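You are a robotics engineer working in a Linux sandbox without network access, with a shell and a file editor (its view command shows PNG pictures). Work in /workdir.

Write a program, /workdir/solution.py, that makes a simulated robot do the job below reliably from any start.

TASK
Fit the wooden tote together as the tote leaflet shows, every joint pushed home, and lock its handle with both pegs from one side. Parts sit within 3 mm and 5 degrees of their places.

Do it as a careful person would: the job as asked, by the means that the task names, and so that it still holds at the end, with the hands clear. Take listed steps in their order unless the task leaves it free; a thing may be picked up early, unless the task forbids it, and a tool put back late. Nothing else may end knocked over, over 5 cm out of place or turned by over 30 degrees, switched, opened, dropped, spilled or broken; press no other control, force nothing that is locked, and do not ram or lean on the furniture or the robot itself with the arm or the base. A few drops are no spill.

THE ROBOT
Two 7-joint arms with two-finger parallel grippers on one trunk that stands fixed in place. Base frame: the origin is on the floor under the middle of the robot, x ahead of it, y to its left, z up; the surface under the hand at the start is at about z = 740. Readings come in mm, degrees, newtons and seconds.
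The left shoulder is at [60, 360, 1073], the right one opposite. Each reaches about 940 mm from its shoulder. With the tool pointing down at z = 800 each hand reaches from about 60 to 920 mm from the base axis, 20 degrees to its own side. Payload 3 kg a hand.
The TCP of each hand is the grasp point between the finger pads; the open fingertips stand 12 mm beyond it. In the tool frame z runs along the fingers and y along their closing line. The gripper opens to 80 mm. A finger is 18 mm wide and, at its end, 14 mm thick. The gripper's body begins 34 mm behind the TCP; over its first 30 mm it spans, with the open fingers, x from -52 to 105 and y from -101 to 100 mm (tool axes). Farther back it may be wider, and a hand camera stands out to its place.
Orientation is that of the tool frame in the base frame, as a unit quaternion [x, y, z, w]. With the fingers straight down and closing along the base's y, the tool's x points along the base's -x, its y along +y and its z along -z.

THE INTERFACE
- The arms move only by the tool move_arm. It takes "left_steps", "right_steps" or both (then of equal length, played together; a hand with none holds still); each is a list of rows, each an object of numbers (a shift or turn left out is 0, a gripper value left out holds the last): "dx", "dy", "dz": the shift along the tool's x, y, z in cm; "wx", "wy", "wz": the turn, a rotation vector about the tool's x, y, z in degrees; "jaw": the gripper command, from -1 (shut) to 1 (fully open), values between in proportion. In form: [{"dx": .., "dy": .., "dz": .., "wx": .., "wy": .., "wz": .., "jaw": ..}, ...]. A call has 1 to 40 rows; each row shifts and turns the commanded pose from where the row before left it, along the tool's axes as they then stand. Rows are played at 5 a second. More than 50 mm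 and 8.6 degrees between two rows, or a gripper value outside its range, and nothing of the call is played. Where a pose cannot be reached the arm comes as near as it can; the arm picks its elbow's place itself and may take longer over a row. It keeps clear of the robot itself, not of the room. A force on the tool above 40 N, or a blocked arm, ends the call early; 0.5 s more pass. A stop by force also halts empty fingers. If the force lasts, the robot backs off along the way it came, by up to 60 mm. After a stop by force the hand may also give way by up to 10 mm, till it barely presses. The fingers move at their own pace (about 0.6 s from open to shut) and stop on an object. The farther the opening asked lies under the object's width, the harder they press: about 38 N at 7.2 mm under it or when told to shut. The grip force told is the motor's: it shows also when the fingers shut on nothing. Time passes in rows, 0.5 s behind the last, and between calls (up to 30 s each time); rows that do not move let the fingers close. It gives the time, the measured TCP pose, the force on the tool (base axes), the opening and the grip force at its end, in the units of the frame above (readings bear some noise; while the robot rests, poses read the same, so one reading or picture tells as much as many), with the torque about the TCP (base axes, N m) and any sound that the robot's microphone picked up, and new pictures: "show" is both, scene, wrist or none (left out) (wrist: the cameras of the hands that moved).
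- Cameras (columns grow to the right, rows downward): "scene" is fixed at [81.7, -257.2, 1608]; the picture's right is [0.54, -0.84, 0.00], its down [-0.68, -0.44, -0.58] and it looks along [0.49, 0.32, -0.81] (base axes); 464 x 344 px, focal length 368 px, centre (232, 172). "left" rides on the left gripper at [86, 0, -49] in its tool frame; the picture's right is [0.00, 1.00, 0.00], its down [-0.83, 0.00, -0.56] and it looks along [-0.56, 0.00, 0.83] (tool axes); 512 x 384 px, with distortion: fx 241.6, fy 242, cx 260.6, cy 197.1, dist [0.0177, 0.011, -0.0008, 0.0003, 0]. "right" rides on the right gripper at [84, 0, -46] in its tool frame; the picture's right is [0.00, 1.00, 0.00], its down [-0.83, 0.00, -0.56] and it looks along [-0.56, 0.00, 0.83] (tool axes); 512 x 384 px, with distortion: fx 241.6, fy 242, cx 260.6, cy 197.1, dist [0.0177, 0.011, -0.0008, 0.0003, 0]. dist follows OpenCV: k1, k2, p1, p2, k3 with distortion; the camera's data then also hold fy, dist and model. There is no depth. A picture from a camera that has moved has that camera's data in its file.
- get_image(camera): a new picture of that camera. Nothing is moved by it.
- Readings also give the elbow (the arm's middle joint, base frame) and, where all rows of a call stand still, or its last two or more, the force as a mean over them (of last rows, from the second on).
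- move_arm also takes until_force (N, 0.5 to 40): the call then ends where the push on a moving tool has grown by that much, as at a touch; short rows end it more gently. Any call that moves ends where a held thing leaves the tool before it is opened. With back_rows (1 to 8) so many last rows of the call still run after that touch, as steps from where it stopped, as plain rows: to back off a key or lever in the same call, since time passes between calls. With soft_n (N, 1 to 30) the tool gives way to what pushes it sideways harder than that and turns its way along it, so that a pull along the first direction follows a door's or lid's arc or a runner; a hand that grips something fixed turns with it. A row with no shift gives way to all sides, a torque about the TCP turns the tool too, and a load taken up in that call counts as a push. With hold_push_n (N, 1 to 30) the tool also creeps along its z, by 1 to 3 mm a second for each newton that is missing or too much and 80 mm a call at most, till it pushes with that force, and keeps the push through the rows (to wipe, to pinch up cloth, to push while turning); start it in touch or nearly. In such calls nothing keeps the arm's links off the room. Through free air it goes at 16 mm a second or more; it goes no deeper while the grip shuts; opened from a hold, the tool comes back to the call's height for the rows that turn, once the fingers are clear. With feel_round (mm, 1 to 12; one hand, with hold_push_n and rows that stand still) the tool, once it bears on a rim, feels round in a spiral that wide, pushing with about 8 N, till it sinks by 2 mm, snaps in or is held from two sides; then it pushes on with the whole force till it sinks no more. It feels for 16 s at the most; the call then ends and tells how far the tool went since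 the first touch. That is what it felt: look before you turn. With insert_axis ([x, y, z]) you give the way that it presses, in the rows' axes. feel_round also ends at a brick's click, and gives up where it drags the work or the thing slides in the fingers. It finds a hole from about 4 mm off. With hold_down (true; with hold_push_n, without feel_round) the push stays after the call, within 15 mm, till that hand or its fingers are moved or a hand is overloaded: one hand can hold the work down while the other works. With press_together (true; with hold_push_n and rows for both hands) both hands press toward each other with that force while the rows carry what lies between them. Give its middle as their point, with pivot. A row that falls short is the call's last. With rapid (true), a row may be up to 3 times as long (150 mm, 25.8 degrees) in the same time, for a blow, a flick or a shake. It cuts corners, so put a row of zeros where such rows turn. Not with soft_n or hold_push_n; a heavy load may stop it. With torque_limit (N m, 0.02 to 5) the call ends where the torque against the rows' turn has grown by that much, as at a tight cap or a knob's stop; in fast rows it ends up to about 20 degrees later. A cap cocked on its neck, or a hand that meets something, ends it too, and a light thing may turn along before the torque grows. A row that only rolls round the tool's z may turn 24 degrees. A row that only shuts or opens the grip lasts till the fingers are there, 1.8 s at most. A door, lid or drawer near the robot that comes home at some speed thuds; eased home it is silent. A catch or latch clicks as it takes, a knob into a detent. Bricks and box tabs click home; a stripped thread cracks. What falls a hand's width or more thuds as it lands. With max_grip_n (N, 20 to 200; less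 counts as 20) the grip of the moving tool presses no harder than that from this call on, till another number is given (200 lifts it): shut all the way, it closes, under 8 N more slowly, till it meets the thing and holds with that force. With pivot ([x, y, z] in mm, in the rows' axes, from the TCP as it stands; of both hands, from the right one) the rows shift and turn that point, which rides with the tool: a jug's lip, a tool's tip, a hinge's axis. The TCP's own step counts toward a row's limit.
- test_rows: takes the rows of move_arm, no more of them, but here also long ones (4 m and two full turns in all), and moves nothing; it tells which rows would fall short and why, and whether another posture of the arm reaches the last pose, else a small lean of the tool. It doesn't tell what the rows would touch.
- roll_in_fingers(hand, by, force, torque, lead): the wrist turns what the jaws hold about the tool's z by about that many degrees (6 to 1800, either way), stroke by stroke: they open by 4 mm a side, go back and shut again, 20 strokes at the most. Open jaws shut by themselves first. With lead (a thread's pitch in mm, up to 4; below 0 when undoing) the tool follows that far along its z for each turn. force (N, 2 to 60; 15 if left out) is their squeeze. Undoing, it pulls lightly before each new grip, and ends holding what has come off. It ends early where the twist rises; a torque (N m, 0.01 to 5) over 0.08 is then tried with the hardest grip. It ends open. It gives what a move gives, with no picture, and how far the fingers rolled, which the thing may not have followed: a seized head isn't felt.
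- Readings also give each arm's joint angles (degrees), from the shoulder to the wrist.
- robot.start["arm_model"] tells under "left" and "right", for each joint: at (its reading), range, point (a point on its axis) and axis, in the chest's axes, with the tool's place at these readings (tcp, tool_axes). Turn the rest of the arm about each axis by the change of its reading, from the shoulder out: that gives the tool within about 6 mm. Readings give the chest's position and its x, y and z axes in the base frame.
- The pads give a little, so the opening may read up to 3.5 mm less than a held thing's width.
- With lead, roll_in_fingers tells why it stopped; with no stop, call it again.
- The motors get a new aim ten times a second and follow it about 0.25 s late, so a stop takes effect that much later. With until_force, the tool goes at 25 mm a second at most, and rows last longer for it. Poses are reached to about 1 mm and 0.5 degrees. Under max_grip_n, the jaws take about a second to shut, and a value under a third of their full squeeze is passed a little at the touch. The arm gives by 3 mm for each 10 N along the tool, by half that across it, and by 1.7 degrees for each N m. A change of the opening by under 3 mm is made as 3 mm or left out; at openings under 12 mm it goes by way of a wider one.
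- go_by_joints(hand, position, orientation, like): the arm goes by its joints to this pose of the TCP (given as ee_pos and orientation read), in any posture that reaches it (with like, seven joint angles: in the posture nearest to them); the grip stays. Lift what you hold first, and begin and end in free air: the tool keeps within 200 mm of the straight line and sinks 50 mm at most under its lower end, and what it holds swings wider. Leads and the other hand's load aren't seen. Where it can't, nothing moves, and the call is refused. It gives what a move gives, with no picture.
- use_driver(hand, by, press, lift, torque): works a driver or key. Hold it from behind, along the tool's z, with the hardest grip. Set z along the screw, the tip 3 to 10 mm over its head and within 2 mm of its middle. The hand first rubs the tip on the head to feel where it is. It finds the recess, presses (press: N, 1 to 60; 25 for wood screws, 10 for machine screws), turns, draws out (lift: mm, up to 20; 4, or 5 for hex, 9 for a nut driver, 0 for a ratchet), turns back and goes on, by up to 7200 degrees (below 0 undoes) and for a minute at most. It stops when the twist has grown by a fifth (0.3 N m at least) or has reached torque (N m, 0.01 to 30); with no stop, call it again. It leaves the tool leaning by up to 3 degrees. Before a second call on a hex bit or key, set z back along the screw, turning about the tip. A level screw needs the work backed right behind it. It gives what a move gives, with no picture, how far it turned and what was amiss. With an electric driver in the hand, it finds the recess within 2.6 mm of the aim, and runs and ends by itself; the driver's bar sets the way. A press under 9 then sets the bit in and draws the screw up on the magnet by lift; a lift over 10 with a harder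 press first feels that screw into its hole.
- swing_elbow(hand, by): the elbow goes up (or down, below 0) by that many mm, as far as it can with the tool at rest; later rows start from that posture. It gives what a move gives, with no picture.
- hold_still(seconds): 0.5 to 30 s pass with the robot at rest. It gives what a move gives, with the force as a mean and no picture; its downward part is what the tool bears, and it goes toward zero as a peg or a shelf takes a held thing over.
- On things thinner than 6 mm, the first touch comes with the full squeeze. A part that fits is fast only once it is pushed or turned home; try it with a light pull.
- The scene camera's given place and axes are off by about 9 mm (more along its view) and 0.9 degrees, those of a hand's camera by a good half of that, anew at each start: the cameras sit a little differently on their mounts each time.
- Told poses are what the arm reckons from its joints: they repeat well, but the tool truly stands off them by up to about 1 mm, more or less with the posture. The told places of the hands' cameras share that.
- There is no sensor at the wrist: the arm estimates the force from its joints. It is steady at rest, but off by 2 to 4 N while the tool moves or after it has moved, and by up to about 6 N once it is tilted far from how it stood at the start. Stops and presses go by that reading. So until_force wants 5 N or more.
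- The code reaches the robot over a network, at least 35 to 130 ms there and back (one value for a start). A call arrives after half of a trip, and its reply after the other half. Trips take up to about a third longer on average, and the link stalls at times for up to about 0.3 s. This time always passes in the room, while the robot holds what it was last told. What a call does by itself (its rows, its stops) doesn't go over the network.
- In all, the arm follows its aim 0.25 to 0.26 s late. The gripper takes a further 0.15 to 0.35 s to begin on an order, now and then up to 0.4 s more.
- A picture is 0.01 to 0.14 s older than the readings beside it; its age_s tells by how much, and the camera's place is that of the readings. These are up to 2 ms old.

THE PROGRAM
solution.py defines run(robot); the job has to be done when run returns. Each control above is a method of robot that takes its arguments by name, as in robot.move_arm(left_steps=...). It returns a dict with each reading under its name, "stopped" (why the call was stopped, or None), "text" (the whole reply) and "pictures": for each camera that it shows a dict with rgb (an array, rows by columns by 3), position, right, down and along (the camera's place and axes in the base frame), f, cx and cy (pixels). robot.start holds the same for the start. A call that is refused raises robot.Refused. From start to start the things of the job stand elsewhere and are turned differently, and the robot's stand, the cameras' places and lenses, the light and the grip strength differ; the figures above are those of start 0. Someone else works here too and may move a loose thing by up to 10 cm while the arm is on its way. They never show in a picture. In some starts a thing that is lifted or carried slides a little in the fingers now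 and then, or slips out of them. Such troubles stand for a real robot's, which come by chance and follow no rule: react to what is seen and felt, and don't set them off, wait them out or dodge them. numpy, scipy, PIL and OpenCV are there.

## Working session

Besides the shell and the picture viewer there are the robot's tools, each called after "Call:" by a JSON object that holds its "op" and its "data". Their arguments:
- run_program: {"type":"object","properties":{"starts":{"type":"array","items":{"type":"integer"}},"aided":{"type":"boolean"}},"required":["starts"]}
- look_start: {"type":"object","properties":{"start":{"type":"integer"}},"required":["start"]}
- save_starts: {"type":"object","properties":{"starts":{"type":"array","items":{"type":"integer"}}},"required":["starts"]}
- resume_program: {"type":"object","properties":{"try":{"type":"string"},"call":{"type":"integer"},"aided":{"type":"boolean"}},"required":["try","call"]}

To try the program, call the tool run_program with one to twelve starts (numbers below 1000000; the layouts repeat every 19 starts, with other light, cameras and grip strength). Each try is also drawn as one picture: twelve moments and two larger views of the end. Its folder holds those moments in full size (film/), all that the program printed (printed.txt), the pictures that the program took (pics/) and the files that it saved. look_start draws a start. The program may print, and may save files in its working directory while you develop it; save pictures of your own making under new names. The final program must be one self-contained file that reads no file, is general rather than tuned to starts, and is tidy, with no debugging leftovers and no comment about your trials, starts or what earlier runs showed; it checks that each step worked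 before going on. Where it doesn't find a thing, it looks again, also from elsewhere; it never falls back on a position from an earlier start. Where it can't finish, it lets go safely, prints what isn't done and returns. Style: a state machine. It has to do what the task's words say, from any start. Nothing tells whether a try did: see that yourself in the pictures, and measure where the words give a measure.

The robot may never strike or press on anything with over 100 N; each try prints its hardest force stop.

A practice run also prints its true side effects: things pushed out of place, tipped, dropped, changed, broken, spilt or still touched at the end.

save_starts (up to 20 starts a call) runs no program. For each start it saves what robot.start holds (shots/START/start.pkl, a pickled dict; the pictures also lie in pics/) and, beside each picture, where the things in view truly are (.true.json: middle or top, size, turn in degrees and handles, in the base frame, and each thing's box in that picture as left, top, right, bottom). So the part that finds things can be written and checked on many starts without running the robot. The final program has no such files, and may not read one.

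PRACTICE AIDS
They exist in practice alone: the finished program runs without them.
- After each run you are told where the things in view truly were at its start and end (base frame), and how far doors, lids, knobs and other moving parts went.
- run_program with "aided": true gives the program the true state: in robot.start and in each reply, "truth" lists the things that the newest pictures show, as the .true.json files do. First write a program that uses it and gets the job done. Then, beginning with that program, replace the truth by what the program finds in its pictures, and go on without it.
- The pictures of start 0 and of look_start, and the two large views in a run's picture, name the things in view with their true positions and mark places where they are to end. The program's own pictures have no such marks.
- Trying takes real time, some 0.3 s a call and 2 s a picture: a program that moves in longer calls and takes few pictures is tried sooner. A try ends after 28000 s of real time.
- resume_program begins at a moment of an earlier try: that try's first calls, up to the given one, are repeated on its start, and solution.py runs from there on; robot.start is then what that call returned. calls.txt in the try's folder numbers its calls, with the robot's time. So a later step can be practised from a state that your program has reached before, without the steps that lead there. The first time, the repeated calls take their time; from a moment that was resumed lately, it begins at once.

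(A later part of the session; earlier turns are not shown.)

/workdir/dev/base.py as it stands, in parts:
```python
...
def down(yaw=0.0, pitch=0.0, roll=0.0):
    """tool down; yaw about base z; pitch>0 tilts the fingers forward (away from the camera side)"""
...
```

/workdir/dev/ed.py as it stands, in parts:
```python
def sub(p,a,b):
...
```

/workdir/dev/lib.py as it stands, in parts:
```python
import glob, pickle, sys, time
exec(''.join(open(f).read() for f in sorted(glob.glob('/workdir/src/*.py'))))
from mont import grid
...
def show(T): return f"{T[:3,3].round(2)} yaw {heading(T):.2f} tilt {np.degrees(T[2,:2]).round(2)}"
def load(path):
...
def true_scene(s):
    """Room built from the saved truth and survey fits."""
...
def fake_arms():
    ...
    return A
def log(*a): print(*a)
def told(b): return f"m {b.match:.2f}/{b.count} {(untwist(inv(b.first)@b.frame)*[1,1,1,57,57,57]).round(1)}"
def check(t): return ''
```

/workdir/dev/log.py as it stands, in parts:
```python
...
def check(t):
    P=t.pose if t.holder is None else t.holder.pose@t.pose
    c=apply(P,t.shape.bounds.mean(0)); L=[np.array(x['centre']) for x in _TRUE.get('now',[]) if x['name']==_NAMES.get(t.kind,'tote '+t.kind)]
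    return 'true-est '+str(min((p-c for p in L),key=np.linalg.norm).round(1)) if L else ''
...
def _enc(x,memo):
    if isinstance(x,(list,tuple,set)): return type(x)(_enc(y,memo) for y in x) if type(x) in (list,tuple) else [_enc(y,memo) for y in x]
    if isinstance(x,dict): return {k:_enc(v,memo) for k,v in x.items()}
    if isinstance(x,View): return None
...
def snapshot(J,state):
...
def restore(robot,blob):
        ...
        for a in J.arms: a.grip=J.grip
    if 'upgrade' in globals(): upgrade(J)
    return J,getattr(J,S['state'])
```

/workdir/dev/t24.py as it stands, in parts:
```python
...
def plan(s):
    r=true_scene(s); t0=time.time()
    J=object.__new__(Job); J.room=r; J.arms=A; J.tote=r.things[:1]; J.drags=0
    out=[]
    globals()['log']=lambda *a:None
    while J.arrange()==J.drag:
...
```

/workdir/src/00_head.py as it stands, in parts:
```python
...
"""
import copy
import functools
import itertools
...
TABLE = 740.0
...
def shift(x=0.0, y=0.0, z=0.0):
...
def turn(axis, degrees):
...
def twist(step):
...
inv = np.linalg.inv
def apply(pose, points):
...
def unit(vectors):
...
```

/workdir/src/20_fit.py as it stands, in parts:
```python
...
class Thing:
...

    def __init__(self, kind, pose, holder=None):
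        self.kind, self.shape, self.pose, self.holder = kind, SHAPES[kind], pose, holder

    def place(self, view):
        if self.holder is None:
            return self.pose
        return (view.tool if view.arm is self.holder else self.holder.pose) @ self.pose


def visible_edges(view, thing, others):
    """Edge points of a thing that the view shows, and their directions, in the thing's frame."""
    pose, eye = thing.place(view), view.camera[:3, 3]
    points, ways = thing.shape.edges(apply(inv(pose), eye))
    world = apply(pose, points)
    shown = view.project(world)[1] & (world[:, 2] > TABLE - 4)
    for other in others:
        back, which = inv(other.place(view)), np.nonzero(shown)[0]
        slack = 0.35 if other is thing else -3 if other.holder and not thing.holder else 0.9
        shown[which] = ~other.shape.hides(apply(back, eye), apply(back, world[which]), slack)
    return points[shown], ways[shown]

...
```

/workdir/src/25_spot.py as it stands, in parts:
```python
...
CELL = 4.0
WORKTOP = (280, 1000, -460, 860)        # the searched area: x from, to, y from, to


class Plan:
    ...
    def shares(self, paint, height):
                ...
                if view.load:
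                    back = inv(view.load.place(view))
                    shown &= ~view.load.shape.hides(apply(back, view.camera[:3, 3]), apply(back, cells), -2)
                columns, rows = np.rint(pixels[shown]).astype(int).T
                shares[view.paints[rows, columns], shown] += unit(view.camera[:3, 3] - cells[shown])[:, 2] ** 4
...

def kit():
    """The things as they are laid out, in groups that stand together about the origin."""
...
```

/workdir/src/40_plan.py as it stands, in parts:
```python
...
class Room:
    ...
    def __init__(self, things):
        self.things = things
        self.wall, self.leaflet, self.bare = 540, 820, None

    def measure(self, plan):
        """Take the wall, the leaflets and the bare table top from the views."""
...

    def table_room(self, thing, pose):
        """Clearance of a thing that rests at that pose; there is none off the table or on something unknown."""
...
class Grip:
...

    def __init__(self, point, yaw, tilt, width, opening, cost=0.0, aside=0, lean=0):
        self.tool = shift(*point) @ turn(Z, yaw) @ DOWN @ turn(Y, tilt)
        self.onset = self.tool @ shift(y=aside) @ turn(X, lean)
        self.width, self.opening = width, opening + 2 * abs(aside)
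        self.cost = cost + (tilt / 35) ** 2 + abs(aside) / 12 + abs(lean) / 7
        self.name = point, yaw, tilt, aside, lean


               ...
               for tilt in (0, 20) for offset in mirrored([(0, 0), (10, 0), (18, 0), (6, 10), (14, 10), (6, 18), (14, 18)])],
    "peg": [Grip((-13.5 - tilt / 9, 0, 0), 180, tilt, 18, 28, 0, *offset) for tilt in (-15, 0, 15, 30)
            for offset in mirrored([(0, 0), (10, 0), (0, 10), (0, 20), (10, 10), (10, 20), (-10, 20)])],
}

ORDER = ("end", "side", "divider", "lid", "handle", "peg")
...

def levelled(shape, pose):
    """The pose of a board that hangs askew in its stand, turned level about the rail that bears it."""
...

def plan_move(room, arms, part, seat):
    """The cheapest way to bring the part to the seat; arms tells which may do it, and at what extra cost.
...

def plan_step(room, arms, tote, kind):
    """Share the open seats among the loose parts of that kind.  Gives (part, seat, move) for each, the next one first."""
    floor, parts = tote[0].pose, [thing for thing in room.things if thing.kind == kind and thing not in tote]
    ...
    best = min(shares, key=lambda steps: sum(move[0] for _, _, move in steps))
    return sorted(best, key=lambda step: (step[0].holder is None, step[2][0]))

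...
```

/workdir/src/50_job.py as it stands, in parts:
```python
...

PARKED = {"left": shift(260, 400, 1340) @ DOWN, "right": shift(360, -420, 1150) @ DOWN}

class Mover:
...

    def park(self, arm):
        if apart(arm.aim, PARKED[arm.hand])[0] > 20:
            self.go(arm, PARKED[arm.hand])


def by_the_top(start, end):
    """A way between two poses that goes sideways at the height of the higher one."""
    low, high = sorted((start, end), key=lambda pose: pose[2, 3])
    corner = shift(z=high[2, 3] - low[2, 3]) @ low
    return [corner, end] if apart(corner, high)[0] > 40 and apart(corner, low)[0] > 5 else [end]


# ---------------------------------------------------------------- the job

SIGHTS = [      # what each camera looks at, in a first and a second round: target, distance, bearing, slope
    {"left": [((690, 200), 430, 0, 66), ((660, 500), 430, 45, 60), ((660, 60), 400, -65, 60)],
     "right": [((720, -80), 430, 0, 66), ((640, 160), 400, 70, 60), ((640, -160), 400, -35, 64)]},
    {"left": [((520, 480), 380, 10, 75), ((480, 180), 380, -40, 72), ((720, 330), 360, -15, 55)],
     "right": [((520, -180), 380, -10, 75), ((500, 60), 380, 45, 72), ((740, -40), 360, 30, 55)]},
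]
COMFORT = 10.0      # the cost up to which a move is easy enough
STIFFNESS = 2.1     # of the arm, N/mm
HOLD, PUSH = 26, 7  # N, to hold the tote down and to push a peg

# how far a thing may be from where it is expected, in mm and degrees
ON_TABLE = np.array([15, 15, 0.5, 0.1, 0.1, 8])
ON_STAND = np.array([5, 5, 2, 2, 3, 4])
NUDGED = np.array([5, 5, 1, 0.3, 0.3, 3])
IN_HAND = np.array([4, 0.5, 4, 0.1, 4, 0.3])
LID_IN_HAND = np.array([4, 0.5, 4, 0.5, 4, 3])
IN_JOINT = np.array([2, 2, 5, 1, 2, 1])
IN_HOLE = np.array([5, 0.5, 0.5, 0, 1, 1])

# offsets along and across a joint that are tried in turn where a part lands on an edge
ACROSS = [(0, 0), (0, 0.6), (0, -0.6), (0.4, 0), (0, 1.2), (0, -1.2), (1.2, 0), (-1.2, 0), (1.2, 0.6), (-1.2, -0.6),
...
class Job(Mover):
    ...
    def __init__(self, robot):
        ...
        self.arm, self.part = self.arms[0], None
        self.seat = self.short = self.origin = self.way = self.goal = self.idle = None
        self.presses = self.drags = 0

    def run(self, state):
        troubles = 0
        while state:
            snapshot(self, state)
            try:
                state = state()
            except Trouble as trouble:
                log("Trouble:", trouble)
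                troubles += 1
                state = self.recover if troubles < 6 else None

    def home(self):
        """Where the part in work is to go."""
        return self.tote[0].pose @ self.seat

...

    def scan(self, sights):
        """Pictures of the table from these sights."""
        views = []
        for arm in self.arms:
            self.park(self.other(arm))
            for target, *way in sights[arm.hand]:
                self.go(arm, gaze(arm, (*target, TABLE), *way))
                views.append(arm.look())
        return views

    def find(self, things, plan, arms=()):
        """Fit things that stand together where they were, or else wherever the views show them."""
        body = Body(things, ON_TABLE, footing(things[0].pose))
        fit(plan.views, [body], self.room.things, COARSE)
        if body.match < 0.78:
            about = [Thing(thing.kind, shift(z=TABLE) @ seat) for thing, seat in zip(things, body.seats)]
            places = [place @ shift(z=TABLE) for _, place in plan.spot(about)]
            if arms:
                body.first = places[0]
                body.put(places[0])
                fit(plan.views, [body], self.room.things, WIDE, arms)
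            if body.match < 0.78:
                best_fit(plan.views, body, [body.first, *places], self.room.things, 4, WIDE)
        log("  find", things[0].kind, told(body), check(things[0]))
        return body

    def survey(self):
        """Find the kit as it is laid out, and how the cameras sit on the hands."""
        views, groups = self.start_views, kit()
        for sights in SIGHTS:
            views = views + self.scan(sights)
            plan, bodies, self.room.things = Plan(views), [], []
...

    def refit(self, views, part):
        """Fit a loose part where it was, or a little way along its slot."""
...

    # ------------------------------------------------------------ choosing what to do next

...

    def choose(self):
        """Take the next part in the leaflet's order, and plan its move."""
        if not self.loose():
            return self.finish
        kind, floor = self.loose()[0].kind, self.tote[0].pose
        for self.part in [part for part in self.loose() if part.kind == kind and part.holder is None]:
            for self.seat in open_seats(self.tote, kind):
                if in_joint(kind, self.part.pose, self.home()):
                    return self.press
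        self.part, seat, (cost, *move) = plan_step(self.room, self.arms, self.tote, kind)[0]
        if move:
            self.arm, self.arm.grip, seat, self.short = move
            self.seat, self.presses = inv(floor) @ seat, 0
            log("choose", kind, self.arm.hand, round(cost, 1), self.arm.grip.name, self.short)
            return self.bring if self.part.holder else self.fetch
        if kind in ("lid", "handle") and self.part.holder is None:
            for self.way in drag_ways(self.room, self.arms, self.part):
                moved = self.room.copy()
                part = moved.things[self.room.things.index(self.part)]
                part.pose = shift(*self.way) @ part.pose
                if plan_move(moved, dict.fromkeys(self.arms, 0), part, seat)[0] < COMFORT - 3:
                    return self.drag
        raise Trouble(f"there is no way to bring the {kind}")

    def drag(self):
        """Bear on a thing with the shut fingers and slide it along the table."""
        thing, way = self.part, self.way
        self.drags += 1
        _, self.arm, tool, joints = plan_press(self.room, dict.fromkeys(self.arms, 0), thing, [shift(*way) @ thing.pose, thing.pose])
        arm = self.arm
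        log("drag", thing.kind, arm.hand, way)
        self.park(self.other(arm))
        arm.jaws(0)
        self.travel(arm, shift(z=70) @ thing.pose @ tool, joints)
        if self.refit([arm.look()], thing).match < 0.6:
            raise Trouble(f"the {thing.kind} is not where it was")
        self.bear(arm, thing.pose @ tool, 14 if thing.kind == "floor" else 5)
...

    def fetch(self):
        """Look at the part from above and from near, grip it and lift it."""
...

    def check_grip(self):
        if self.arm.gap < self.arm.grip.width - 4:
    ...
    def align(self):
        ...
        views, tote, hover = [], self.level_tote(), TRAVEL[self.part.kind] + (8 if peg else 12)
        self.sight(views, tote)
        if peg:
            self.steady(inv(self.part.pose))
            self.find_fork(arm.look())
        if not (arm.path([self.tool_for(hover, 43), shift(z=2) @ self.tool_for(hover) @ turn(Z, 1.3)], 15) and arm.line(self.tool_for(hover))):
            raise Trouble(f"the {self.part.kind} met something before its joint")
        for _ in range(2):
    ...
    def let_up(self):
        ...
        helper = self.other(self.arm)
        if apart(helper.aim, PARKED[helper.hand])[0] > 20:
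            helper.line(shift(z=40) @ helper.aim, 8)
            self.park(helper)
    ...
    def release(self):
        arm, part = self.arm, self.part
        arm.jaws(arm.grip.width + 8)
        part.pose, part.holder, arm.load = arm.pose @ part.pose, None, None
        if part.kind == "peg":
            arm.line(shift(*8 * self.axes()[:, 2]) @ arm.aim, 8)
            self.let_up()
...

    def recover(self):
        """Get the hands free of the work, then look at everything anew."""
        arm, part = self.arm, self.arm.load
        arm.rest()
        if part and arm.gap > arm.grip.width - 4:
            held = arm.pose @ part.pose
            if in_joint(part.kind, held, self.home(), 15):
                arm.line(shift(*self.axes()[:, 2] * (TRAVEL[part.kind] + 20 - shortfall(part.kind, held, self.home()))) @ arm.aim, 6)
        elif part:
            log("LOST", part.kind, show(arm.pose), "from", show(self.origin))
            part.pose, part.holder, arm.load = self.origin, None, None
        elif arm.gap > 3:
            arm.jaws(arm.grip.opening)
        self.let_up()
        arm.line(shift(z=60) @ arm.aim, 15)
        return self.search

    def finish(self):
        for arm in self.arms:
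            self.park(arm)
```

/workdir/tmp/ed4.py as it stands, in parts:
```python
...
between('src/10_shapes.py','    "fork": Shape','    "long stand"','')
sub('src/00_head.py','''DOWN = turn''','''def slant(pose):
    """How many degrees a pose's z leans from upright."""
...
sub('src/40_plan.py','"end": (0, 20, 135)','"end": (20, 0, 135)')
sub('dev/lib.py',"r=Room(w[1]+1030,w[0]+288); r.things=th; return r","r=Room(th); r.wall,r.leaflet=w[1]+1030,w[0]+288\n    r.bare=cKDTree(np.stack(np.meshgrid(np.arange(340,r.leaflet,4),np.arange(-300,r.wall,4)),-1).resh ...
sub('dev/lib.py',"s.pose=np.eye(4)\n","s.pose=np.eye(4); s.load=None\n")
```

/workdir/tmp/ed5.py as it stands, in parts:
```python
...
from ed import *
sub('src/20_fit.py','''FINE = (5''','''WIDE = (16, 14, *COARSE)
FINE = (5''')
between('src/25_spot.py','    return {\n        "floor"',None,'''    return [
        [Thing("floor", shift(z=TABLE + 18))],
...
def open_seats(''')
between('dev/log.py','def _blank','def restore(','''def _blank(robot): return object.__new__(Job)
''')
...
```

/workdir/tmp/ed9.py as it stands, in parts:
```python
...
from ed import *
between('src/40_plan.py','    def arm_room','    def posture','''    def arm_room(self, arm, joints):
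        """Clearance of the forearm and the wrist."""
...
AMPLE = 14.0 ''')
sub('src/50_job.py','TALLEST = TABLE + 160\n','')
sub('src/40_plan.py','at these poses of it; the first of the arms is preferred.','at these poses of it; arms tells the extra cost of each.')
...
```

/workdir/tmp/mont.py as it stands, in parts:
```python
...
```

```bash
cd /workdir; cp -r src tmp/src_bak4; cat dev/ed.py; cat > tmp/ed10.py <<'E'
import sys; sys.path.insert(0,'/workdir/dev')
from ed import *
E
cat > tmp/ed10.py <<'E'
import re
def edit(path, pairs):
    s=open(path).read()
    for a,b in pairs:
        assert s.count(a)==1,(path,s.count(a),a[:70])
        s=s.replace(a,b)
    open(path,'w').write(s)
def span(path,a,b,new):
    s=open(path).read(); i=s.index(a); j=s.index(b,i) if b else len(s)
    open(path,'w').write(s[:i]+new+s[j:])
P='/workdir/src/'
edit(P+'00_head.py',[('import copy\n','import collections\nimport copy\n')])
edit(P+'20_fit.py',[('''    def __init__(self, kind, pose, holder=None):
        self.kind, self.shape, self.pose, self.holder = kind, SHAPES[kind], pose, holder

    def place(self, view):
        if self.holder is None:
            return self.pose
        return (view.tool if view.arm is self.holder else self.holder.pose) @ self.pose
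''','''    def __init__(self, kind, pose, shape=None):
        self.kind, self.shape, self.pose, self.holder = kind, shape or SHAPES[kind], pose, None

    def place(self, view=None):
        """The pose in the base frame, now or in that view."""
        if self.holder is None:
            return self.pose
        return (view.tool if view and view.arm is self.holder else self.holder.pose) @ self.pose

    def hides(self, view, points, slack):
        back = inv(self.place(view))
        return self.shape.hides(apply(back, view.camera[:3, 3]), apply(back, points), slack)
'''),
('''    pose, eye = thing.place(view), view.camera[:3, 3]
    points, ways = thing.shape.edges(apply(inv(pose), eye))
''','''    pose = thing.place(view)
    points, ways = thing.shape.edges(apply(inv(pose), view.camera[:3, 3]))
'''),
('''        back, which = inv(other.place(view)), np.nonzero(shown)[0]
        slack = 0.35 if other is thing else -3 if other.holder and not thing.holder else 0.9
        shown[which] = ~other.shape.hides(apply(back, eye), apply(back, world[which]), slack)
''','''        slack = 0.35 if other is thing else -3 if other.holder and not thing.holder else 0.9
        shown[shown] = ~other.hides(view, world[shown], slack)
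''')])
edit(P+'25_spot.py',[('''                    back = inv(view.load.place(view))
                    shown &= ~view.load.shape.hides(apply(back, view.camera[:3, 3]), apply(back, cells), -2)
''','''                    shown &= ~view.load.hides(view, cells, -2)
'''),
('''def kit():''','''class Cloud:
    """For each point in a box, how the views speak for (1) or against (-1) a part's paint that no known thing accounts for."""

    def __init__(self, views, part, known, box, pitch):
        self.shape, self.corner, self.pitch = part.shape, box[0], pitch
        cells = np.stack(np.meshgrid(*[np.arange(low, high, pitch) for low, high in box.T], indexing="ij"), -1)
        self.cells = cells.reshape(-1, 3)
        ayes, noes = np.zeros((2, len(self.cells)))
        for view in views:
            pixels, shown = view.project(self.cells)
            for thing in known:
                shown[shown] = ~thing.hides(view, self.cells[shown], -2)
            columns, rows = np.rint(pixels[shown]).astype(int).T
            painted = shown.copy()
            painted[shown] = np.isin(view.paints[rows, columns], [list(PAINTS).index(paint) for paint in LOOKS[part.shape.paint]])
            noes += shown & ~painted
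            for thing in known:
                if thing.shape.paint in LOOKS[part.shape.paint]:
                    painted[painted] = ~thing.hides(view, 4 * self.cells[painted] - 3 * view.camera[:3, 3], -3)
            ayes += painted
        votes = ((ayes - 2 * noes) / (ayes + noes + 1)).clip(-1, 1)
        for thing in known:
            local = apply(inv(thing.place()), self.cells)
            near = ((local > thing.shape.bounds[0]) & (local < thing.shape.bounds[1])).all(1)
            near[near] = thing.shape.distance(local[near]) < -1.5
            votes[near] = -1
        self.votes = votes.reshape(cells.shape[:3])

    def lumps(self, count):
        """The middles of the thickest lumps of the paint."""
        mass = ndimage.gaussian_filter((self.votes - 0.3).clip(0), self.shape.radius / 6 / self.pitch, mode="constant").ravel()
        for _ in range(count):
            if mass.max() > 0:
                yield (middle := self.cells[mass.argmax()])
                mass[np.linalg.norm((self.cells - middle)[:, :2], axis=1) < self.shape.radius] = 0

    def poses(self, count):
        """Poses in which the part lies well within the paint, by a random search."""
        random, middle = np.random.default_rng(0), self.shape.bounds.mean(0)
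        points = self.shape.grid[self.shape.distance(self.shape.grid) < 0.5] - middle
        points = 0.94 * random.permutation(points)[:250]

        def worth(places, turns):
            at = (places[:, None] + points @ turns.as_matrix().transpose(0, 2, 1) - self.corner) / self.pitch
            return ndimage.map_coordinates(self.votes, at.reshape(-1, 3).T, order=1, cval=-1).reshape(len(places), -1).mean(1)

        odds = self.votes.ravel().clip(0) ** 4 + 1e-9
        places, turns = random.choice(self.cells, 8000, p=odds / odds.sum()), Rotation.random(8000, random)
        worths = worth(places, turns)
        for keep, size in zip(np.geomspace(600, 100, 70).astype(int), np.geomspace(7, 0.5, 70)):
            best = np.argsort(-worths)[:keep]
            places, turns, worths = places[best], turns[best], worths[best]
            steps = random.normal(0, size, (keep, 6)) * (random.random((keep, 6)) < 0.5)
            trial = places + steps[:, :3], turns * Rotation.from_rotvec(steps[:, 3:] / (self.shape.bounds[1] - middle)[[2, 0, 0]])
            better = (found := worth(*trial)) > worths
            places[better], turns[better], worths[better] = trial[0][better], trial[1][better], found[better]
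        poses = []
        for k in np.argsort(-worths):
            pose = twist(np.r_[places[k], turns[k].as_rotvec()]) @ shift(*-middle)
            if len(poses) < count and all(np.abs(apply(pose, points) - apply(other, points)).max() > 8 for other in poses):
                poses.append(pose)
        return poses


def kit():'''),
('''WORKTOP = (280, 1000, -460, 860)        # the searched area: x from, to, y from, to
''','''WORKTOP = (280, 1000, -460, 860)        # the searched area: x from, to, y from, to
LOOKS = {"pine": ("pine", "orange"), "orange": ("orange", "pine"), "red": ("red",), "brown": ("brown",)}    # what a paint may be taken for
''')])

# ---- planning
edit(P+'40_plan.py',[('''    def __init__(self, point, yaw, tilt, width, opening, cost=0.0, aside=0, lean=0):
        self.tool = shift(*point) @ turn(Z, yaw) @ DOWN @ turn(Y, tilt)
        self.onset = self.tool @ shift(y=aside) @ turn(X, lean)
        self.width, self.opening = width, opening + 2 * abs(aside)
        self.cost = cost + (tilt / 35) ** 2 + abs(aside) / 12 + abs(lean) / 7
        self.name = point, yaw, tilt, aside, lean
''','''    def __init__(self, point, yaw, tilt, width, opening, cost=0.0, aside=0, lean=0, face=np.eye(4)):
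        self.tool = shift(*point) @ face @ turn(Z, yaw) @ DOWN @ turn(Y, tilt)
        self.onset = self.tool @ shift(y=aside) @ turn(X, lean)
        self.width, self.opening = width, opening + 2 * abs(aside)
        self.cost = cost + (tilt / 35) ** 2 + abs(aside) / 12 + abs(lean) / 7
        self.name = point, yaw, tilt, aside, lean

    def way(self, pose, *distances):
        """The open hand's poses at these distances from a part at that pose."""
        return [shift(*distance * way_out(pose @ self.tool)) @ pose @ self.onset for distance in distances]


def way_out(tool):
    """The direction along the pads that is nearest to straight up."""
    return unit(Z - tool[2, 1] * tool[:3, 1])


def grabs(points, faces, yaws, width, high):
    """Grips across a part that lies with one of these faces up, with the TCP that high over the points."""
    return [Grip(point + (high + abs(tilt) / 9) * face[:3, 2], yaw, tilt, width, min(width + 24, 80), 0, 0, lean, face)
            for point, face, yaw, tilt, lean in itertools.product(points, faces, yaws, (0, -20, 20, -40, 40), (0, -15, 15))]
'''),
('''    "peg": [Grip((-13.5 - tilt / 9, 0, 0), 180, tilt, 18, 28, 0, *offset) for tilt in (-15, 0, 15, 30)
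            for offset in mirrored([(0, 0), (10, 0), (0, 10), (0, 20), (10, 10), (10, 20), (-10, 20)])],
}
''','''    "peg": [Grip((-13.5 - tilt / 9, 0, high), 180, tilt, 18, 28, high / 2 + abs(offset[0]) / 8, *offset) for tilt in (-15, 0, 15, 30) for high in (0, 5)
            for offset in mirrored([(0, 0), (10, 0), (0, 10), (0, 20), (10, 10), (10, 20), (-10, 20)])],
}
FLAT = turn(X, 90), turn(X, -90)
GRABS = {       # for a part that has fallen over; it then has to be passed to the other hand
    "end": grabs([70 * Z, 85 * Z], FLAT, (-90, 90), 60, 5) + grabs([-11 * Z], FLAT, (-90, 90), 50, 5),
    "side": grabs([(x, 0, 28) for x in (-78, -56, -15, 15, 56, 78)], FLAT, (0, 180), 56, 8),
    "divider": grabs([(x, 0, 28) for x in (-63, -34, -15, 15, 34, 63)], FLAT, (0, 180), 56, 8),
    "lid": grabs([y * Y for y in (-25, 0, 25)], [turn(X, 180)], (-90, 90), 62, 13.5),
    "handle": grabs([x * X for x in (-70, -35, 35, 70)], FLAT, (0, 180), 30, 2),
    "peg": grabs([56 * X], [turn(Y, 90)], range(0, 360, 45), 8, 0),
}
'''),
('''        self.wall, self.leaflet, self.bare = 540, 820, None
''','''        self.wall, self.leaflet, self.bare = 540, 820, None
        self.failed = collections.Counter()     # how often each grip has gone wrong
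'''),
('''def levelled(shape, pose):''','''def righted(kind, pose):
    """Of the poses in which a part looks the same, the most upright one."""
    rolls = {"peg": range(360), "handle": (0, 180)}.get(kind, (0,))
    return min((pose @ turn(X, roll) for roll in rolls), key=slant)


def levelled(shape, pose):''')])
span(P+'40_plan.py','def plan_move(','def plan_step(','''def pick_cost(room, part, grip):
    """What it costs to set the open hand round a part."""
    if (part.pose @ grip.onset)[2, 2] > -0.5:
        return np.inf
    return grip.cost + 4 * room.failed[grip] + cramp(room.hand_room(part.pose @ grip.onset, grip.opening, [part]))


def put_costs(room, part, tool, width, seat):
    """For each way round that the part may go in: the cost, how far above its seat it has to be let go, and that seat."""
    peg = part.kind == "peg"
    return [(*min((short / 7 + cramp(room.hand_room(shift(z=short) @ pose @ tool, width + 8, [part]) + 3 * peg), short)
                  for short in ((10, 14, 18, 23) if part.kind == "divider" else (0,))), pose)
            for pose in ([seat] if peg else [seat, seat @ turn(Z, 180)])]


def put_posture(room, arm, kind, tool, seat):
    return room.posture(arm, [seat @ tool, shift(z=40) @ short_of(kind, seat, TRAVEL[kind]) @ tool])


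def plan_move(room, arms, part, seat):
    """The cheapest way to bring the part to the seat; arms tells which may do it, and at what extra cost.

    It is (cost, arm, grip, the seat as the part will stand, how far above that it has to be let go).
    """
    holder, best = part.holder, (NO_WAY,)
    for grip in [holder.grip] if holder else sorted(GRIPS[part.kind], key=lambda grip: grip.cost):
        if grip.cost > best[0]:
            break
        pick, tool = (0, inv(part.pose)) if holder else (pick_cost(room, part, grip), grip.tool)
        puts = put_costs(room, part, tool, grip.width, seat) if pick < best[0] else []
        for arm, extra in arms.items():
            if holder not in (None, arm) or all(pick + extra + put[0] >= best[0] for put in puts):
                continue
            extra += 0 if holder else pick + room.posture(arm, grip.way(part.pose, 0, 90))[0]
            for cost, short, pose in puts:
                if cost + extra < best[0]:
                    move = cost + extra + put_posture(room, arm, part.kind, tool, pose)[0], arm, grip, pose, short
                    best = min(best, move, key=lambda move: move[0])
    return best


def plan_meeting(room, giver, held, taker, grip):
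    """Where in the air a part can best be passed on: the cost and the part's pose.  held is the giver's tool in the part's frame."""
    up = unit(-held[:3, 2] - grip.tool[:3, 2])
    across = giver.side * unit(grip.tool[:3, 2] - held[:3, 2])
    level, best = np.eye(4), (np.inf, None)
    level[:3, :3] = np.cross(across, up), across, up
    for x, yaw, pitch in itertools.product((480, 560), (0, -35, 35, -70, 70), (0, -25, 25)):
        pose = shift(x, 0, TALLEST + 150) @ turn(Z, yaw) @ turn(Y, pitch) @ level @ shift(*-(held + grip.tool)[:3, 3] / 2)
        cost, joints = room.posture(giver, [pose @ held])
        if cost < best[0] and way_out(pose @ grip.tool) @ (pose @ grip.tool)[:3, 2] < -0.7:
            cost += room.posture(taker, grip.way(pose, 0, 130), giver.chain.skeleton(joints)[:-len(HAND_BALLS)])[0]
            hand = Thing("hand", pose @ held, hand_shape(60))
            cost += cramp(min(clearance(hand_shape(grip.opening), tool, [hand]) for tool in grip.way(pose, 25, 50, 90)))
            best = min(best, (cost, pose), key=lambda meeting: meeting[0])
    return best


def plan_relay(room, arms, part, seat):
    """The cheapest way to pick a part up as it lies, or hold it as it is held, and pass it to the other hand for the seat.

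    It is (cost, giver, its grip, the taker's grip, the part's pose as it is passed).
    """
    holder, options, best = part.holder, [], (NO_WAY,)
    for giver, taker in (arms, arms[::-1]):
        if holder:
            picks = [(0, holder.grip, inv(part.pose))] * (giver is holder)
        else:
            picks = [(cost + room.posture(giver, grab.way(part.pose, 0, 90))[0], grab, grab.tool)
                     for grab in GRABS[part.kind] + GRIPS[part.kind][::3] if (cost := pick_cost(room, part, grab)) < NO_WAY]
        picks = sorted(picks, key=lambda pick: pick[0])[:30]
        puts = [(grip.cost + min(cost + put_posture(room, taker, part.kind, grip.tool, pose)[0] if cost < NO_WAY else cost
                                 for cost, _, pose in put_costs(room, part, grip.tool, grip.width, seat)), grip)
                for grip in GRIPS[part.kind] if picks and np.allclose(grip.onset, grip.tool)]
        for (pick, grab, held), (put, grip) in itertools.product(picks, puts):
            if pick + put < NO_WAY:
                between = clearance(hand_shape(grip.opening), grip.tool, [Thing("hand", held, hand_shape(grab.opening))])
                options.append((pick + put + 4 * room.failed[grip] + cramp(between - 4), giver, grab, held, taker, grip))
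    for cost, giver, grab, held, taker, grip in sorted(options, key=lambda option: option[0])[:40]:
        if cost < best[0] - 1:
            extra, meeting = plan_meeting(room, giver, held, taker, grip)
            best = min(best, (cost + extra, giver, grab, grip, meeting), key=lambda relay: relay[0])
    return best


def plan_rest(room, arm):
    """The best place on the table for what the arm holds: the cost, the part's pose and the joints."""
    part, best = arm.load, (NO_WAY, None, None)
    low = TABLE - part.shape.bounds[0, 2] + 0.5
    for x, y, yaw in itertools.product(range(380, 760, 40), range(-240, 480, 40), range(0, 360, 30)):
        pose = shift(x, y, low) @ turn(Z, yaw)
        cost = np.linalg.norm(pose[:2, 3] - (520, 150 * arm.side)) / 100
        if cost < best[0] and (cost := cost + cramp(room.table_room(part, pose) - 4)) < best[0]:
            cost += cramp(room.hand_room(shift(z=4) @ pose @ inv(part.pose), arm.grip.opening))
            strain, joints = room.posture(arm, [shift(z=up) @ pose @ inv(part.pose) for up in (0, 60)]) if cost < best[0] else (0, None)
            best = min(best, (cost + strain, pose, joints), key=lambda rest: rest[0])
    return best


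''')
E
python tmp/ed10.py && cd dev && python -c "from lib import *; print({k:len(v) for k,v in GRABS.items()},{k:len(v) for k,v in GRIPS.items()})"
```

```text
def sub(p,a,b):
    p='/workdir/'+p; s=open(p).read(); assert s.count(a)==1,(p,a,s.count(a)); open(p,'w').write(s.replace(a,b))
def between(p,a,b,new):
    p='/workdir/'+p; s=open(p).read(); i=s.index(a); j=s.index(b,i) if b else len(s); open(p,'w').write(s[:i]+new+s[j:])
{'end': 180, 'side': 360, 'divider': 360, 'lid': 90, 'handle': 240, 'peg': 120} {'end': 10, 'side': 50, 'divider': 16, 'lid': 600, 'handle': 260, 'peg': 104}
```

```bash
cd /workdir; cat > tmp/ed11.py <<'E'
exec(open('/workdir/tmp/ed10.py').read().split("edit(P+'00_head.py'")[0])
J=P+'50_job.py'
edit(P+'40_plan.py',[('''    peg = part.kind == "peg"
    return [(*min((short / 7 + cramp(room.hand_room(shift(z=short) @ pose @ tool, width + 8, [part]) + 3 * peg), short)
''','''    peg = part.kind == "peg"
    slack = 3 * peg + 2.5 * bool(part.holder)
    if tool[2, 2] > -0.4:
        return [(np.inf, 0, seat)]
    return [(*min((short / 7 + cramp(room.hand_room(shift(z=short) @ pose @ tool, width + 8, [part]) + slack), short)
'''),
('''    return sorted(best, key=lambda step: (step[0].holder is None, step[2][0]))''','''    return sorted(best, key=lambda step: step[2][0])'''),
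('''Gives (part, seat, move) for each, the next one first.''','''Gives (part, seat, move) for each, the easiest first.'''),
('''    def table_room(self''','''    def box(self):
        """The space in which a part may lie."""
        return block(WORKTOP[0], self.leaflet + 40, WORKTOP[2], self.wall, TABLE, TALLEST + 20)

    def table_room(self'''),
('''def levelled(shape, pose):''','''def lying(thing):
    """The level pose of a thing that stands the right way up on the bare table, or else None."""
    level = footing(thing.pose) @ shift(z=-thing.shape.bounds[0, 2])
    return level if thing.holder is None and max(apart(level, thing.pose)) < 3 else None


def levelled(shape, pose):''')])
edit(J,[('''    def park(self, arm):
        if apart(arm.aim, PARKED[arm.hand])[0] > 20:
            self.go(arm, PARKED[arm.hand])
''','''    def park(self, arm):
        if not parked(arm):
            self.go(arm, PARKED[arm.hand])

    def scan(self, sights):
        """Pictures of the table from these sights."""
        views = []
        for arm in self.arms:
            self.park(self.other(arm))
            for target, *way in sights[arm.hand]:
                self.go(arm, gaze(arm, (*target, TABLE), *way))
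                views.append(arm.look())
        return views

    def peek(self, target):
        """Close pictures of a place from up to three sides."""
        sights, views = [], []
        for arm, bearing, slope in itertools.product(self.arms, range(0, 360, 30), (52, 72)):
            tool = gaze(arm, target, 270, bearing, slope)
            if not arm.load and self.room.hand_room(tool, 80) >= AMPLE:
                sights.append((self.room.posture(arm, [tool])[0], arm, tool))
        sights = [sight for sight in sights if sight[0] < COMFORT]
        while sights and len(views) < 3:
            _, arm, tool = min(sights, key=lambda sight: sight[0] + 2 * (bool(views) and sight[1] is not views[-1].arm))
            self.park(self.other(arm))
            self.go(arm, tool)
            views.append(arm.look())
            sights = [sight for sight in sights if (sight[2] @ sight[1].mount)[:3, 2] @ views[-1].camera[:3, 2] < 0.8]
        return views


def parked(arm):
    return apart(arm.aim, PARKED[arm.hand])[0] < 20
'''),
('''COMFORT = 10.0      # the cost up to which a move is easy enough
''','''PATIENCE = 10       # how many troubles the job may meet before it is given up
'''),
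('''PARKED = {''','''COMFORT = 10.0      # the cost up to which a move is easy enough
PARKED = {'''),
('''NUDGED = np.array(''','''ADRIFT = np.array([8, 8, 8, 8, 6, 6])
NUDGED = np.array('''),
('''        self.seat = self.short = self.origin = self.way = self.goal = self.idle = None
        self.presses = self.drags = 0
''','''        self.seat = self.short = self.origin = self.way = self.meeting = self.goal = self.idle = None
        self.presses = self.drags = self.troubles = 0
'''),
('''        if apart(helper.aim, PARKED[helper.hand])[0] > 20:
''','''        if not parked(helper):
'''),
('''        self.sight(views, tote)
        if peg:
            self.steady''','''        self.sight(views, tote)
        cost, self.short, _ = put_costs(self.room, self.part, inv(self.part.pose), arm.grip.width, self.home())[0]
        if cost > NO_WAY:
            raise Trouble(f"the {self.part.kind} has turned too far in the fingers")
        if peg:
            self.steady'''),
('''        if self.refit([arm.look()], thing).match < 0.6:''','''        if self.refit([arm.look()], thing) < 0.6:'''),
])
span(J,'    def run(self, state):','    def home(self)','''    def run(self, state):
        while state and self.troubles < PATIENCE + 4:
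            snapshot(self, state)
            try:
                state = state()
            except (Trouble, self.arm.robot.Refused) as trouble:
                log("Trouble:", trouble)
                print(f"Trouble: {trouble}.")
                self.troubles += 1
                state = self.recover
        if self.loose():
            print("Not fitted: " + ", ".join(part.kind for part in self.loose()) + ".")

''')
span(J,'''    def scan(self, sights):
        """Pictures of the table from these sights."""
        views = []
        for arm in self.arms:
            self.park(self.other(arm))
            for target, *way in sights[arm.hand]:
                self.go(arm, gaze(arm, (*target, TABLE), *way))
                views.append(arm.look())
        return views

    def find(''','    def survey(self)','''    def find(self, things, plan, arms=()):
        """Fit things that stand together where they were, or else where the views show them clearly better."""
        body = Body(things, ON_TABLE, footing(things[0].pose))
        fit(plan.views, [body], self.room.things, COARSE)
        frame, match = body.frame, body.match
        if match < 0.78:
            about = [Thing(thing.kind, shift(z=TABLE) @ seat) for thing, seat in zip(things, body.seats)]
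            places = [place @ shift(z=TABLE) for _, place in plan.spot(about)]
            if arms:
                body.first = places[0]
                body.put(places[0])
                fit(plan.views, [body], self.room.things, WIDE, arms)
            if body.match < 0.78:
                best_fit(plan.views, body, places, self.room.things, len(places), WIDE)
            if body.match < match + 0.1:
                body.put(frame)
                body.match = match
        log("  find", things[0].kind, told(body), check(things[0]))
        return body

''')
edit(J,[('''        views, groups = self.start_views, kit()
''','''        views, groups, self.start_views = self.start_views, kit(), []
''')])
span(J,'    def refit(self','    # ------------------------------------------------------------ choosing','''    def refit(self, views, part, hands=()):
        """Fit a loose part where it was, or a little way along its slot.  It gives the match."""
        if (level := lying(part)) is not None:
            body, frames = Body([part], ON_TABLE), [level]
        else:
            body = Body([part], ADRIFT if part.holder else ON_STAND)
            frames = [part.pose @ shift(x) @ turn(Y, pitch) for x in range(-24, 25, 2) for pitch in (-3, 0, 3)]
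        best_fit(views, body, [part.pose] if part.kind == "peg" else frames, [*self.room.things, *hands])
        log("  see", part.kind, views[-1].id, told(body), check(part))
        return body.match

    def search(self):
        """Look over the whole table and find every thing anew."""
        views = []
        for sights in SIGHTS:
            views += self.scan(sights)
            for view in views[-6:]:
                if view.arm.load:
                    self.in_hand(view)
            plan, parts = Plan(views), [part for part in self.loose() if part.holder is None]
            stands = [thing for thing in self.room.things[1:] if thing.kind not in ORDER]
            groups = [self.tote] + [[stand, *[part for part in self.touching(stand) if part in parts]] for stand in stands]
            matches = [self.find(group, plan).match for group in groups]
            missing = [part.kind for part in parts if not self.locate(part, views)] + ["tote"] * int(matches[0] < 0.55)
            if not missing:
                return self.choose if len(self.tote) > 1 else self.arrange
        raise Trouble(f"the {missing[0]} is not found")

    def locate(self, part, views):
        """Find a loose part where it was, or else look closely wherever its paint shows.  True if it is found."""
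        pose, middle = part.pose, part.shape.bounds.mean(0)
        if self.refit(views, part) > 0.7:
            if part is not self.part or self.refit(self.peek(apply(part.pose, middle)) or views, part) > 0.7:
                return True
        known, space = [thing for thing in self.room.things if thing is not part], self.room.box()
        for place in Cloud(views, part, known, space, 5).lumps(3):
            near = self.peek(place) or views
            box = (place + (part.shape.radius + 30) * np.array([[-1], [1]])).clip(*space)
            poses = Cloud(views + near, part, known, box, part.shape.radius / 30).poses(16)
            body = best_fit(near, Body([part], ADRIFT), poses, self.room.things, len(poses))
            log("  hunt", part.kind, place, near[0].id, told(body), show(part.pose), check(part))
            if body.match > 0.7:
                part.pose = righted(part.kind, part.pose)
                return True
        part.pose = pose
        return False

''')
span(J,'    def choose(self):','    def drag(self):','''    def choose(self):
        """Take the next part in the leaflet's order, and plan its move."""
        if not self.loose():
            return self.finish
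        kind, floor, self.presses = self.loose()[0].kind, self.tote[0].pose, 0
        for part, seat in itertools.product(self.loose(), open_seats(self.tote, kind)):
            if part.kind == kind and part.holder is None and in_joint(kind, part.pose, floor @ seat):
                self.part, self.seat = part, seat
                return self.press
        for self.part, seat, (cost, *move) in sorted(plan_step(self.room, self.arms, self.tote, kind), key=lambda step: step[0] is not self.part):
            if move:
                self.arm, self.arm.grip, seat, self.short = move
                self.seat, self.meeting = inv(floor) @ seat, None
                log("choose", kind, self.arm.hand, round(cost, 1), self.arm.grip.name, self.short)
                return self.bring if self.part.holder else self.fetch
            if state := self.make_way(seat):
                return state
        raise Trouble(f"there is no way to bring the {kind}")

    def make_way(self, seat):
        """The state that helps when no one grip both takes the part and puts it in: drag it, pass it on or put it down."""
        part = self.part
        for self.way in drag_ways(self.room, self.arms, part) if part.kind in ("lid", "handle") and lying(part) is not None else ():
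            moved = self.room.copy()
            double = moved.things[self.room.things.index(part)]
            double.pose = shift(*self.way) @ part.pose
            if plan_move(moved, dict.fromkeys(self.arms, 0), double, seat)[0] < COMFORT - 3:
                return self.drag
        cost, *relay = plan_relay(self.room, self.arms, part, seat)
        if relay:
            self.arm, self.arm.grip, self.other(self.arm).grip, self.meeting = relay
            log("choose relay", part.kind, self.arm.hand, round(cost, 1), self.arm.grip.name, self.other(self.arm).grip.name, show(self.meeting))
            return self.pass_on if part.holder else self.fetch
        return self.set_down if part.holder else None

''')
span(J,'    def fetch(self):','    def check_grip(self)','''    def grasp(self, arm, far, hands=()):
        """Look at the part from afar and from near, and shut the fingers on it.  False if there turns out to be no room for that."""
        part, grip, views = self.part, arm.grip, []
        arm.jaws(grip.opening)
        way, before = grip.way(part.place(), 0, far), part.pose
        self.travel(arm, way[1], self.room.posture(arm, way)[1])
        for distance in (far, 35):
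            if views:
                arm.line(*grip.way(part.place(), distance))
            views.append(arm.look())
            if self.refit(views, part, hands) < 0.6:
                part.pose = before
                raise Trouble(f"the {part.kind} is not where it was")
        onset, back = grip.way(part.place(), 0, far)
        if min(self.room.hand_room(onset, grip.opening, [part]), clearance(hand_shape(grip.opening), onset, hands)) < 1:
            arm.line(back)
            self.room.failed[grip] += 1
            return False
        if arm.line(onset, 10, until_force=12):
            arm.jaws(0)
            log("  gap", arm.gap, arm.force)
        if abs(arm.gap - grip.width) > 3:
            self.room.failed[grip] += 1
            raise Trouble(f"the fingers did not get round the {part.kind}")
        return True

    def fetch(self):
        """Grip the part and lift it."""
        arm, part, grip = self.arm, self.part, self.arm.grip
        self.park(self.other(arm))
        if not self.grasp(arm, 90):
            return self.choose
        self.origin, stands = part.pose, [thing for thing in self.touching(part) if thing.kind in ("long stand", "short stand")]
        part.pose, part.holder, arm.load = inv(grip.tool), arm, part
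        if stands and 1.5 < slant(self.origin) < 25 and abs(self.origin[2, 1]) < 0.1:
            arm.line(levelled(part.shape, self.origin) @ grip.tool, 2)
        low = arm.aim
        if arm.line(shift(z=40) @ low, 10) and arm.line(shift(z=90) @ low):
            view = arm.look()
            self.in_hand(view)
            if all(self.stays(stand, view) for stand in stands):
                return self.bring if self.meeting is None else self.choose
        self.check_grip()
        arm.line(low, 10, until_force=8)
        self.let_go()
        self.room.failed[grip] += 1
        raise Trouble(f"the {part.kind} did not come free")

    def stays(self, stand, view):
        """Whether a stand has stayed on the table, as far as the view tells."""
        body = Body([copy.copy(stand)], NUDGED)
        fit([view], [body], [thing for thing in self.room.things if thing is not stand], COARSE)
        log("  stand", told(body))
        return body.match > 0.45 or body.count < 80

    def let_go(self):
        arm, part = self.arm, self.part
        arm.jaws(arm.grip.width + 8)
        part.pose, part.holder, arm.load = part.place(), None, None

    def pass_on(self):
        """Hold the part out in the air and take it over with the other hand."""
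        giver, taker, part = self.arm, self.other(self.arm), self.part
        self.park(taker)
        self.go(giver, self.meeting @ inv(part.pose))
        self.check_grip()
        if self.grasp(taker, 130, [Thing("hand", giver.pose, hand_shape(round(giver.gap)))]):
            giver.jaws(giver.grip.opening)
            part.pose, part.holder, taker.load, giver.load, self.arm = inv(taker.grip.tool), taker, part, None, taker
            giver.line(giver.aim @ shift(z=-120), 15)
            self.park(giver)
            self.in_hand(taker.look())
        return self.choose

    def set_down(self):
        """Stand the held part on a free place on the table."""
        arm, part = self.arm, self.part
        self.troubles += 1
        self.park(self.other(arm))
        _, pose, joints = plan_rest(self.room, arm)
        if pose is not None:
            self.travel(arm, shift(z=30) @ pose @ inv(part.pose), joints)
        arm.line(shift(z=TABLE - 4 - self.outline(arm, arm.aim)[:, 2].min()) @ arm.aim, 4, until_force=6)
        self.let_go()
        arm.line(shift(*90 * way_out(arm.aim)) @ arm.aim, 10)
        return self.carry_on()

''')
edit(J,[('''        arm, part = self.arm, self.part
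        arm.jaws(arm.grip.width + 8)
        part.pose, part.holder, arm.load = arm.pose @ part.pose, None, None
        if part.kind == "peg":
''','''        arm = self.arm
        self.let_go()
        if self.part.kind == "peg":
''')])
span(J,'    def recover(self):',None,'''    def recover(self):
        """Get the hands free of the work."""
        for arm in self.arms:
            arm.rest()
            if arm.load and arm.gap < arm.grip.width - 4:
                log("LOST", arm.load.kind, show(arm.pose), "from", show(self.origin))
                arm.load.pose, arm.load.holder, arm.load = self.origin, None, None
            if not (arm.load or parked(arm)) and arm.grip and 3 < arm.gap < arm.grip.opening - 3:
                arm.jaws(arm.grip.opening)
        arm, part = self.arm, self.arm.load
        if part and self.meeting is None and in_joint(part.kind, part.place(), self.home(), 15):
            arm.line(shift(*self.axes()[:, 2] * (TRAVEL[part.kind] + 20 - shortfall(part.kind, part.place(), self.home()))) @ arm.aim, 6)
        for arm in (self.other(self.arm), self.arm):
            if not parked(arm):
                arm.line(shift(*70 * way_out(arm.aim)) @ arm.aim, 10)
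                self.park(arm)
        return self.carry_on()

    def carry_on(self):
        """After a trouble: look at everything anew, or else give up."""
        if self.troubles < PATIENCE:
            return self.search if self.room.bare else self.survey
        return self.set_down if self.arm.load else self.finish

    def finish(self):
        for arm in self.arms:
            self.park(arm)
''')
E
python tmp/ed11.py && python - <<'E'
import sys; sys.path.insert(0,'/workdir/dev')
from ed import *
sub('dev/log.py',"""    if 'upgrade' in globals(): upgrade(J)""","""    if not hasattr(J,'troubles'): J.troubles=0; J.meeting=None
    J.room.failed=collections.Counter()
    if 'upgrade' in globals(): upgrade(J)""")
sub('dev/log.py',"    if isinstance(x,dict): return","    if isinstance(x,collections.Counter): return {}\n    if isinstance(x,dict): return")
sub('dev/log.py',"    P=t.pose if t.holder is None else t.holder.pose@t.pose\n","    P=t.place()\n")
sub('dev/lib.py',"def log(*a): print(*a)","QUIET=[]\ndef log(*a): QUIET or print(*a)")
sub('dev/t24.py',"globals()['log']=lambda *a:None","QUIET.append(1)")
sub('dev/t24.py',"J.drags=0","J.drags=0; J.part=None")
E
cd dev; OMP_NUM_THREADS=1 python t24.py 0 14
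```

```text
0 (6s) | divider l 6.7 (0, 40, 0, 0) | peg r 7.4 (180, 0, 0, 0) | peg l 7.5 (180, 15, 0, 0)
14 (15s) | divider l 7.1 (0, 10, 0, 0) | DRAG handle [-22.  12.] right 2.4 slant 15 | peg r 7.2 (180, 0, 0, 0) | peg l 5.9 (180, 0, 0, 10)
```

```bash
cd /workdir/dev; cat > t25.py <<'E'
from lib import *
A=fake_arms(); rng=np.random.default_rng(int(sys.argv[2]))
def lie(kind):
    if kind in('end','side','divider'): return shift(z=TABLE+SHAPES[kind].bounds[1,1])@turn(X,rng.choice([-90,90]))@shift(*-SHAPES[kind].bounds.mean(0))
    if kind=='handle': return shift(z=TABLE+13)@turn(X,90)
    if kind=='lid': return shift(z=TABLE+28.5)@turn(Y,30)@turn(X,180)
    return shift(z=TABLE+7.8)@turn(Y,4.5) if rng.random()<.5 else shift(z=TABLE+16)@turn(Y,-90)
r=true_scene(int(sys.argv[1])); tote=r.things[:1]
for kind in ORDER:
    parts=[t for t in r.things if t.kind==kind]; p=parts[0]; seat=tote[0].pose@SEATS[kind][0]
    for _ in range(3):
        while True:
            p.pose=shift(rng.uniform(420,720),rng.uniform(-200,420))@turn(Z,rng.uniform(0,360))@lie(kind)
            if r.table_room(p,p.pose)>5: break
        t0=time.time(); m=plan_move(r,dict.fromkeys(A,0),p,seat); R=plan_relay(r,A,p,seat) if m[0]>=NO_WAY else None
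        print(kind,p.pose[:2,3].round(),f'direct {m[0]:.1f}',R and (round(R[0],1),*([R[1].hand,np.round(R[2].name[0]),R[2].name[1:],R[3].name,R[4][:3,3].round()] if len(R)>1 else [])),f'{time.time()-t0:.0f}s',flush=True)
    for q,s in zip(parts,SEATS[kind]): q.pose=tote[0].pose@s; tote.append(q)
E
(OMP_NUM_THREADS=1 python t25.py 0 1 > ../tmp/a.txt 2>&1 &  OMP_NUM_THREADS=1 python t25.py 7 2 > ../tmp/b.txt 2>&1; wait); cat ../tmp/a.txt ../tmp/b.txt | sed 's/np.float64//g; s/array//g'
```

```text
Traceback (most recent call last):
  File "/workdir/dev/t25.py", line 15, in <module>
    t0=time.time(); m=plan_move(r,dict.fromkeys(A,0),p,seat); R=plan_relay(r,A,p,seat) if m[0]>=NO_WAY else None
                                                                ~~~~~~~~~~^^^^^^^^^^^^
  File "<string>", line 1147, in plan_relay
  File "<string>", line 1111, in plan_meeting
AttributeError: 'FakeArm' object has no attribute 'side'
Traceback (most recent call last):
  File "/workdir/dev/t25.py", line 15, in <module>
    t0=time.time(); m=plan_move(r,dict.fromkeys(A,0),p,seat); R=plan_relay(r,A,p,seat) if m[0]>=NO_WAY else None
                                                                ~~~~~~~~~~^^^^^^^^^^^^
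  File "<string>", line 1147, in plan_relay
  File "<string>", line 1111, in plan_meeting
AttributeError: 'FakeArm' object has no attribute 'side'
```

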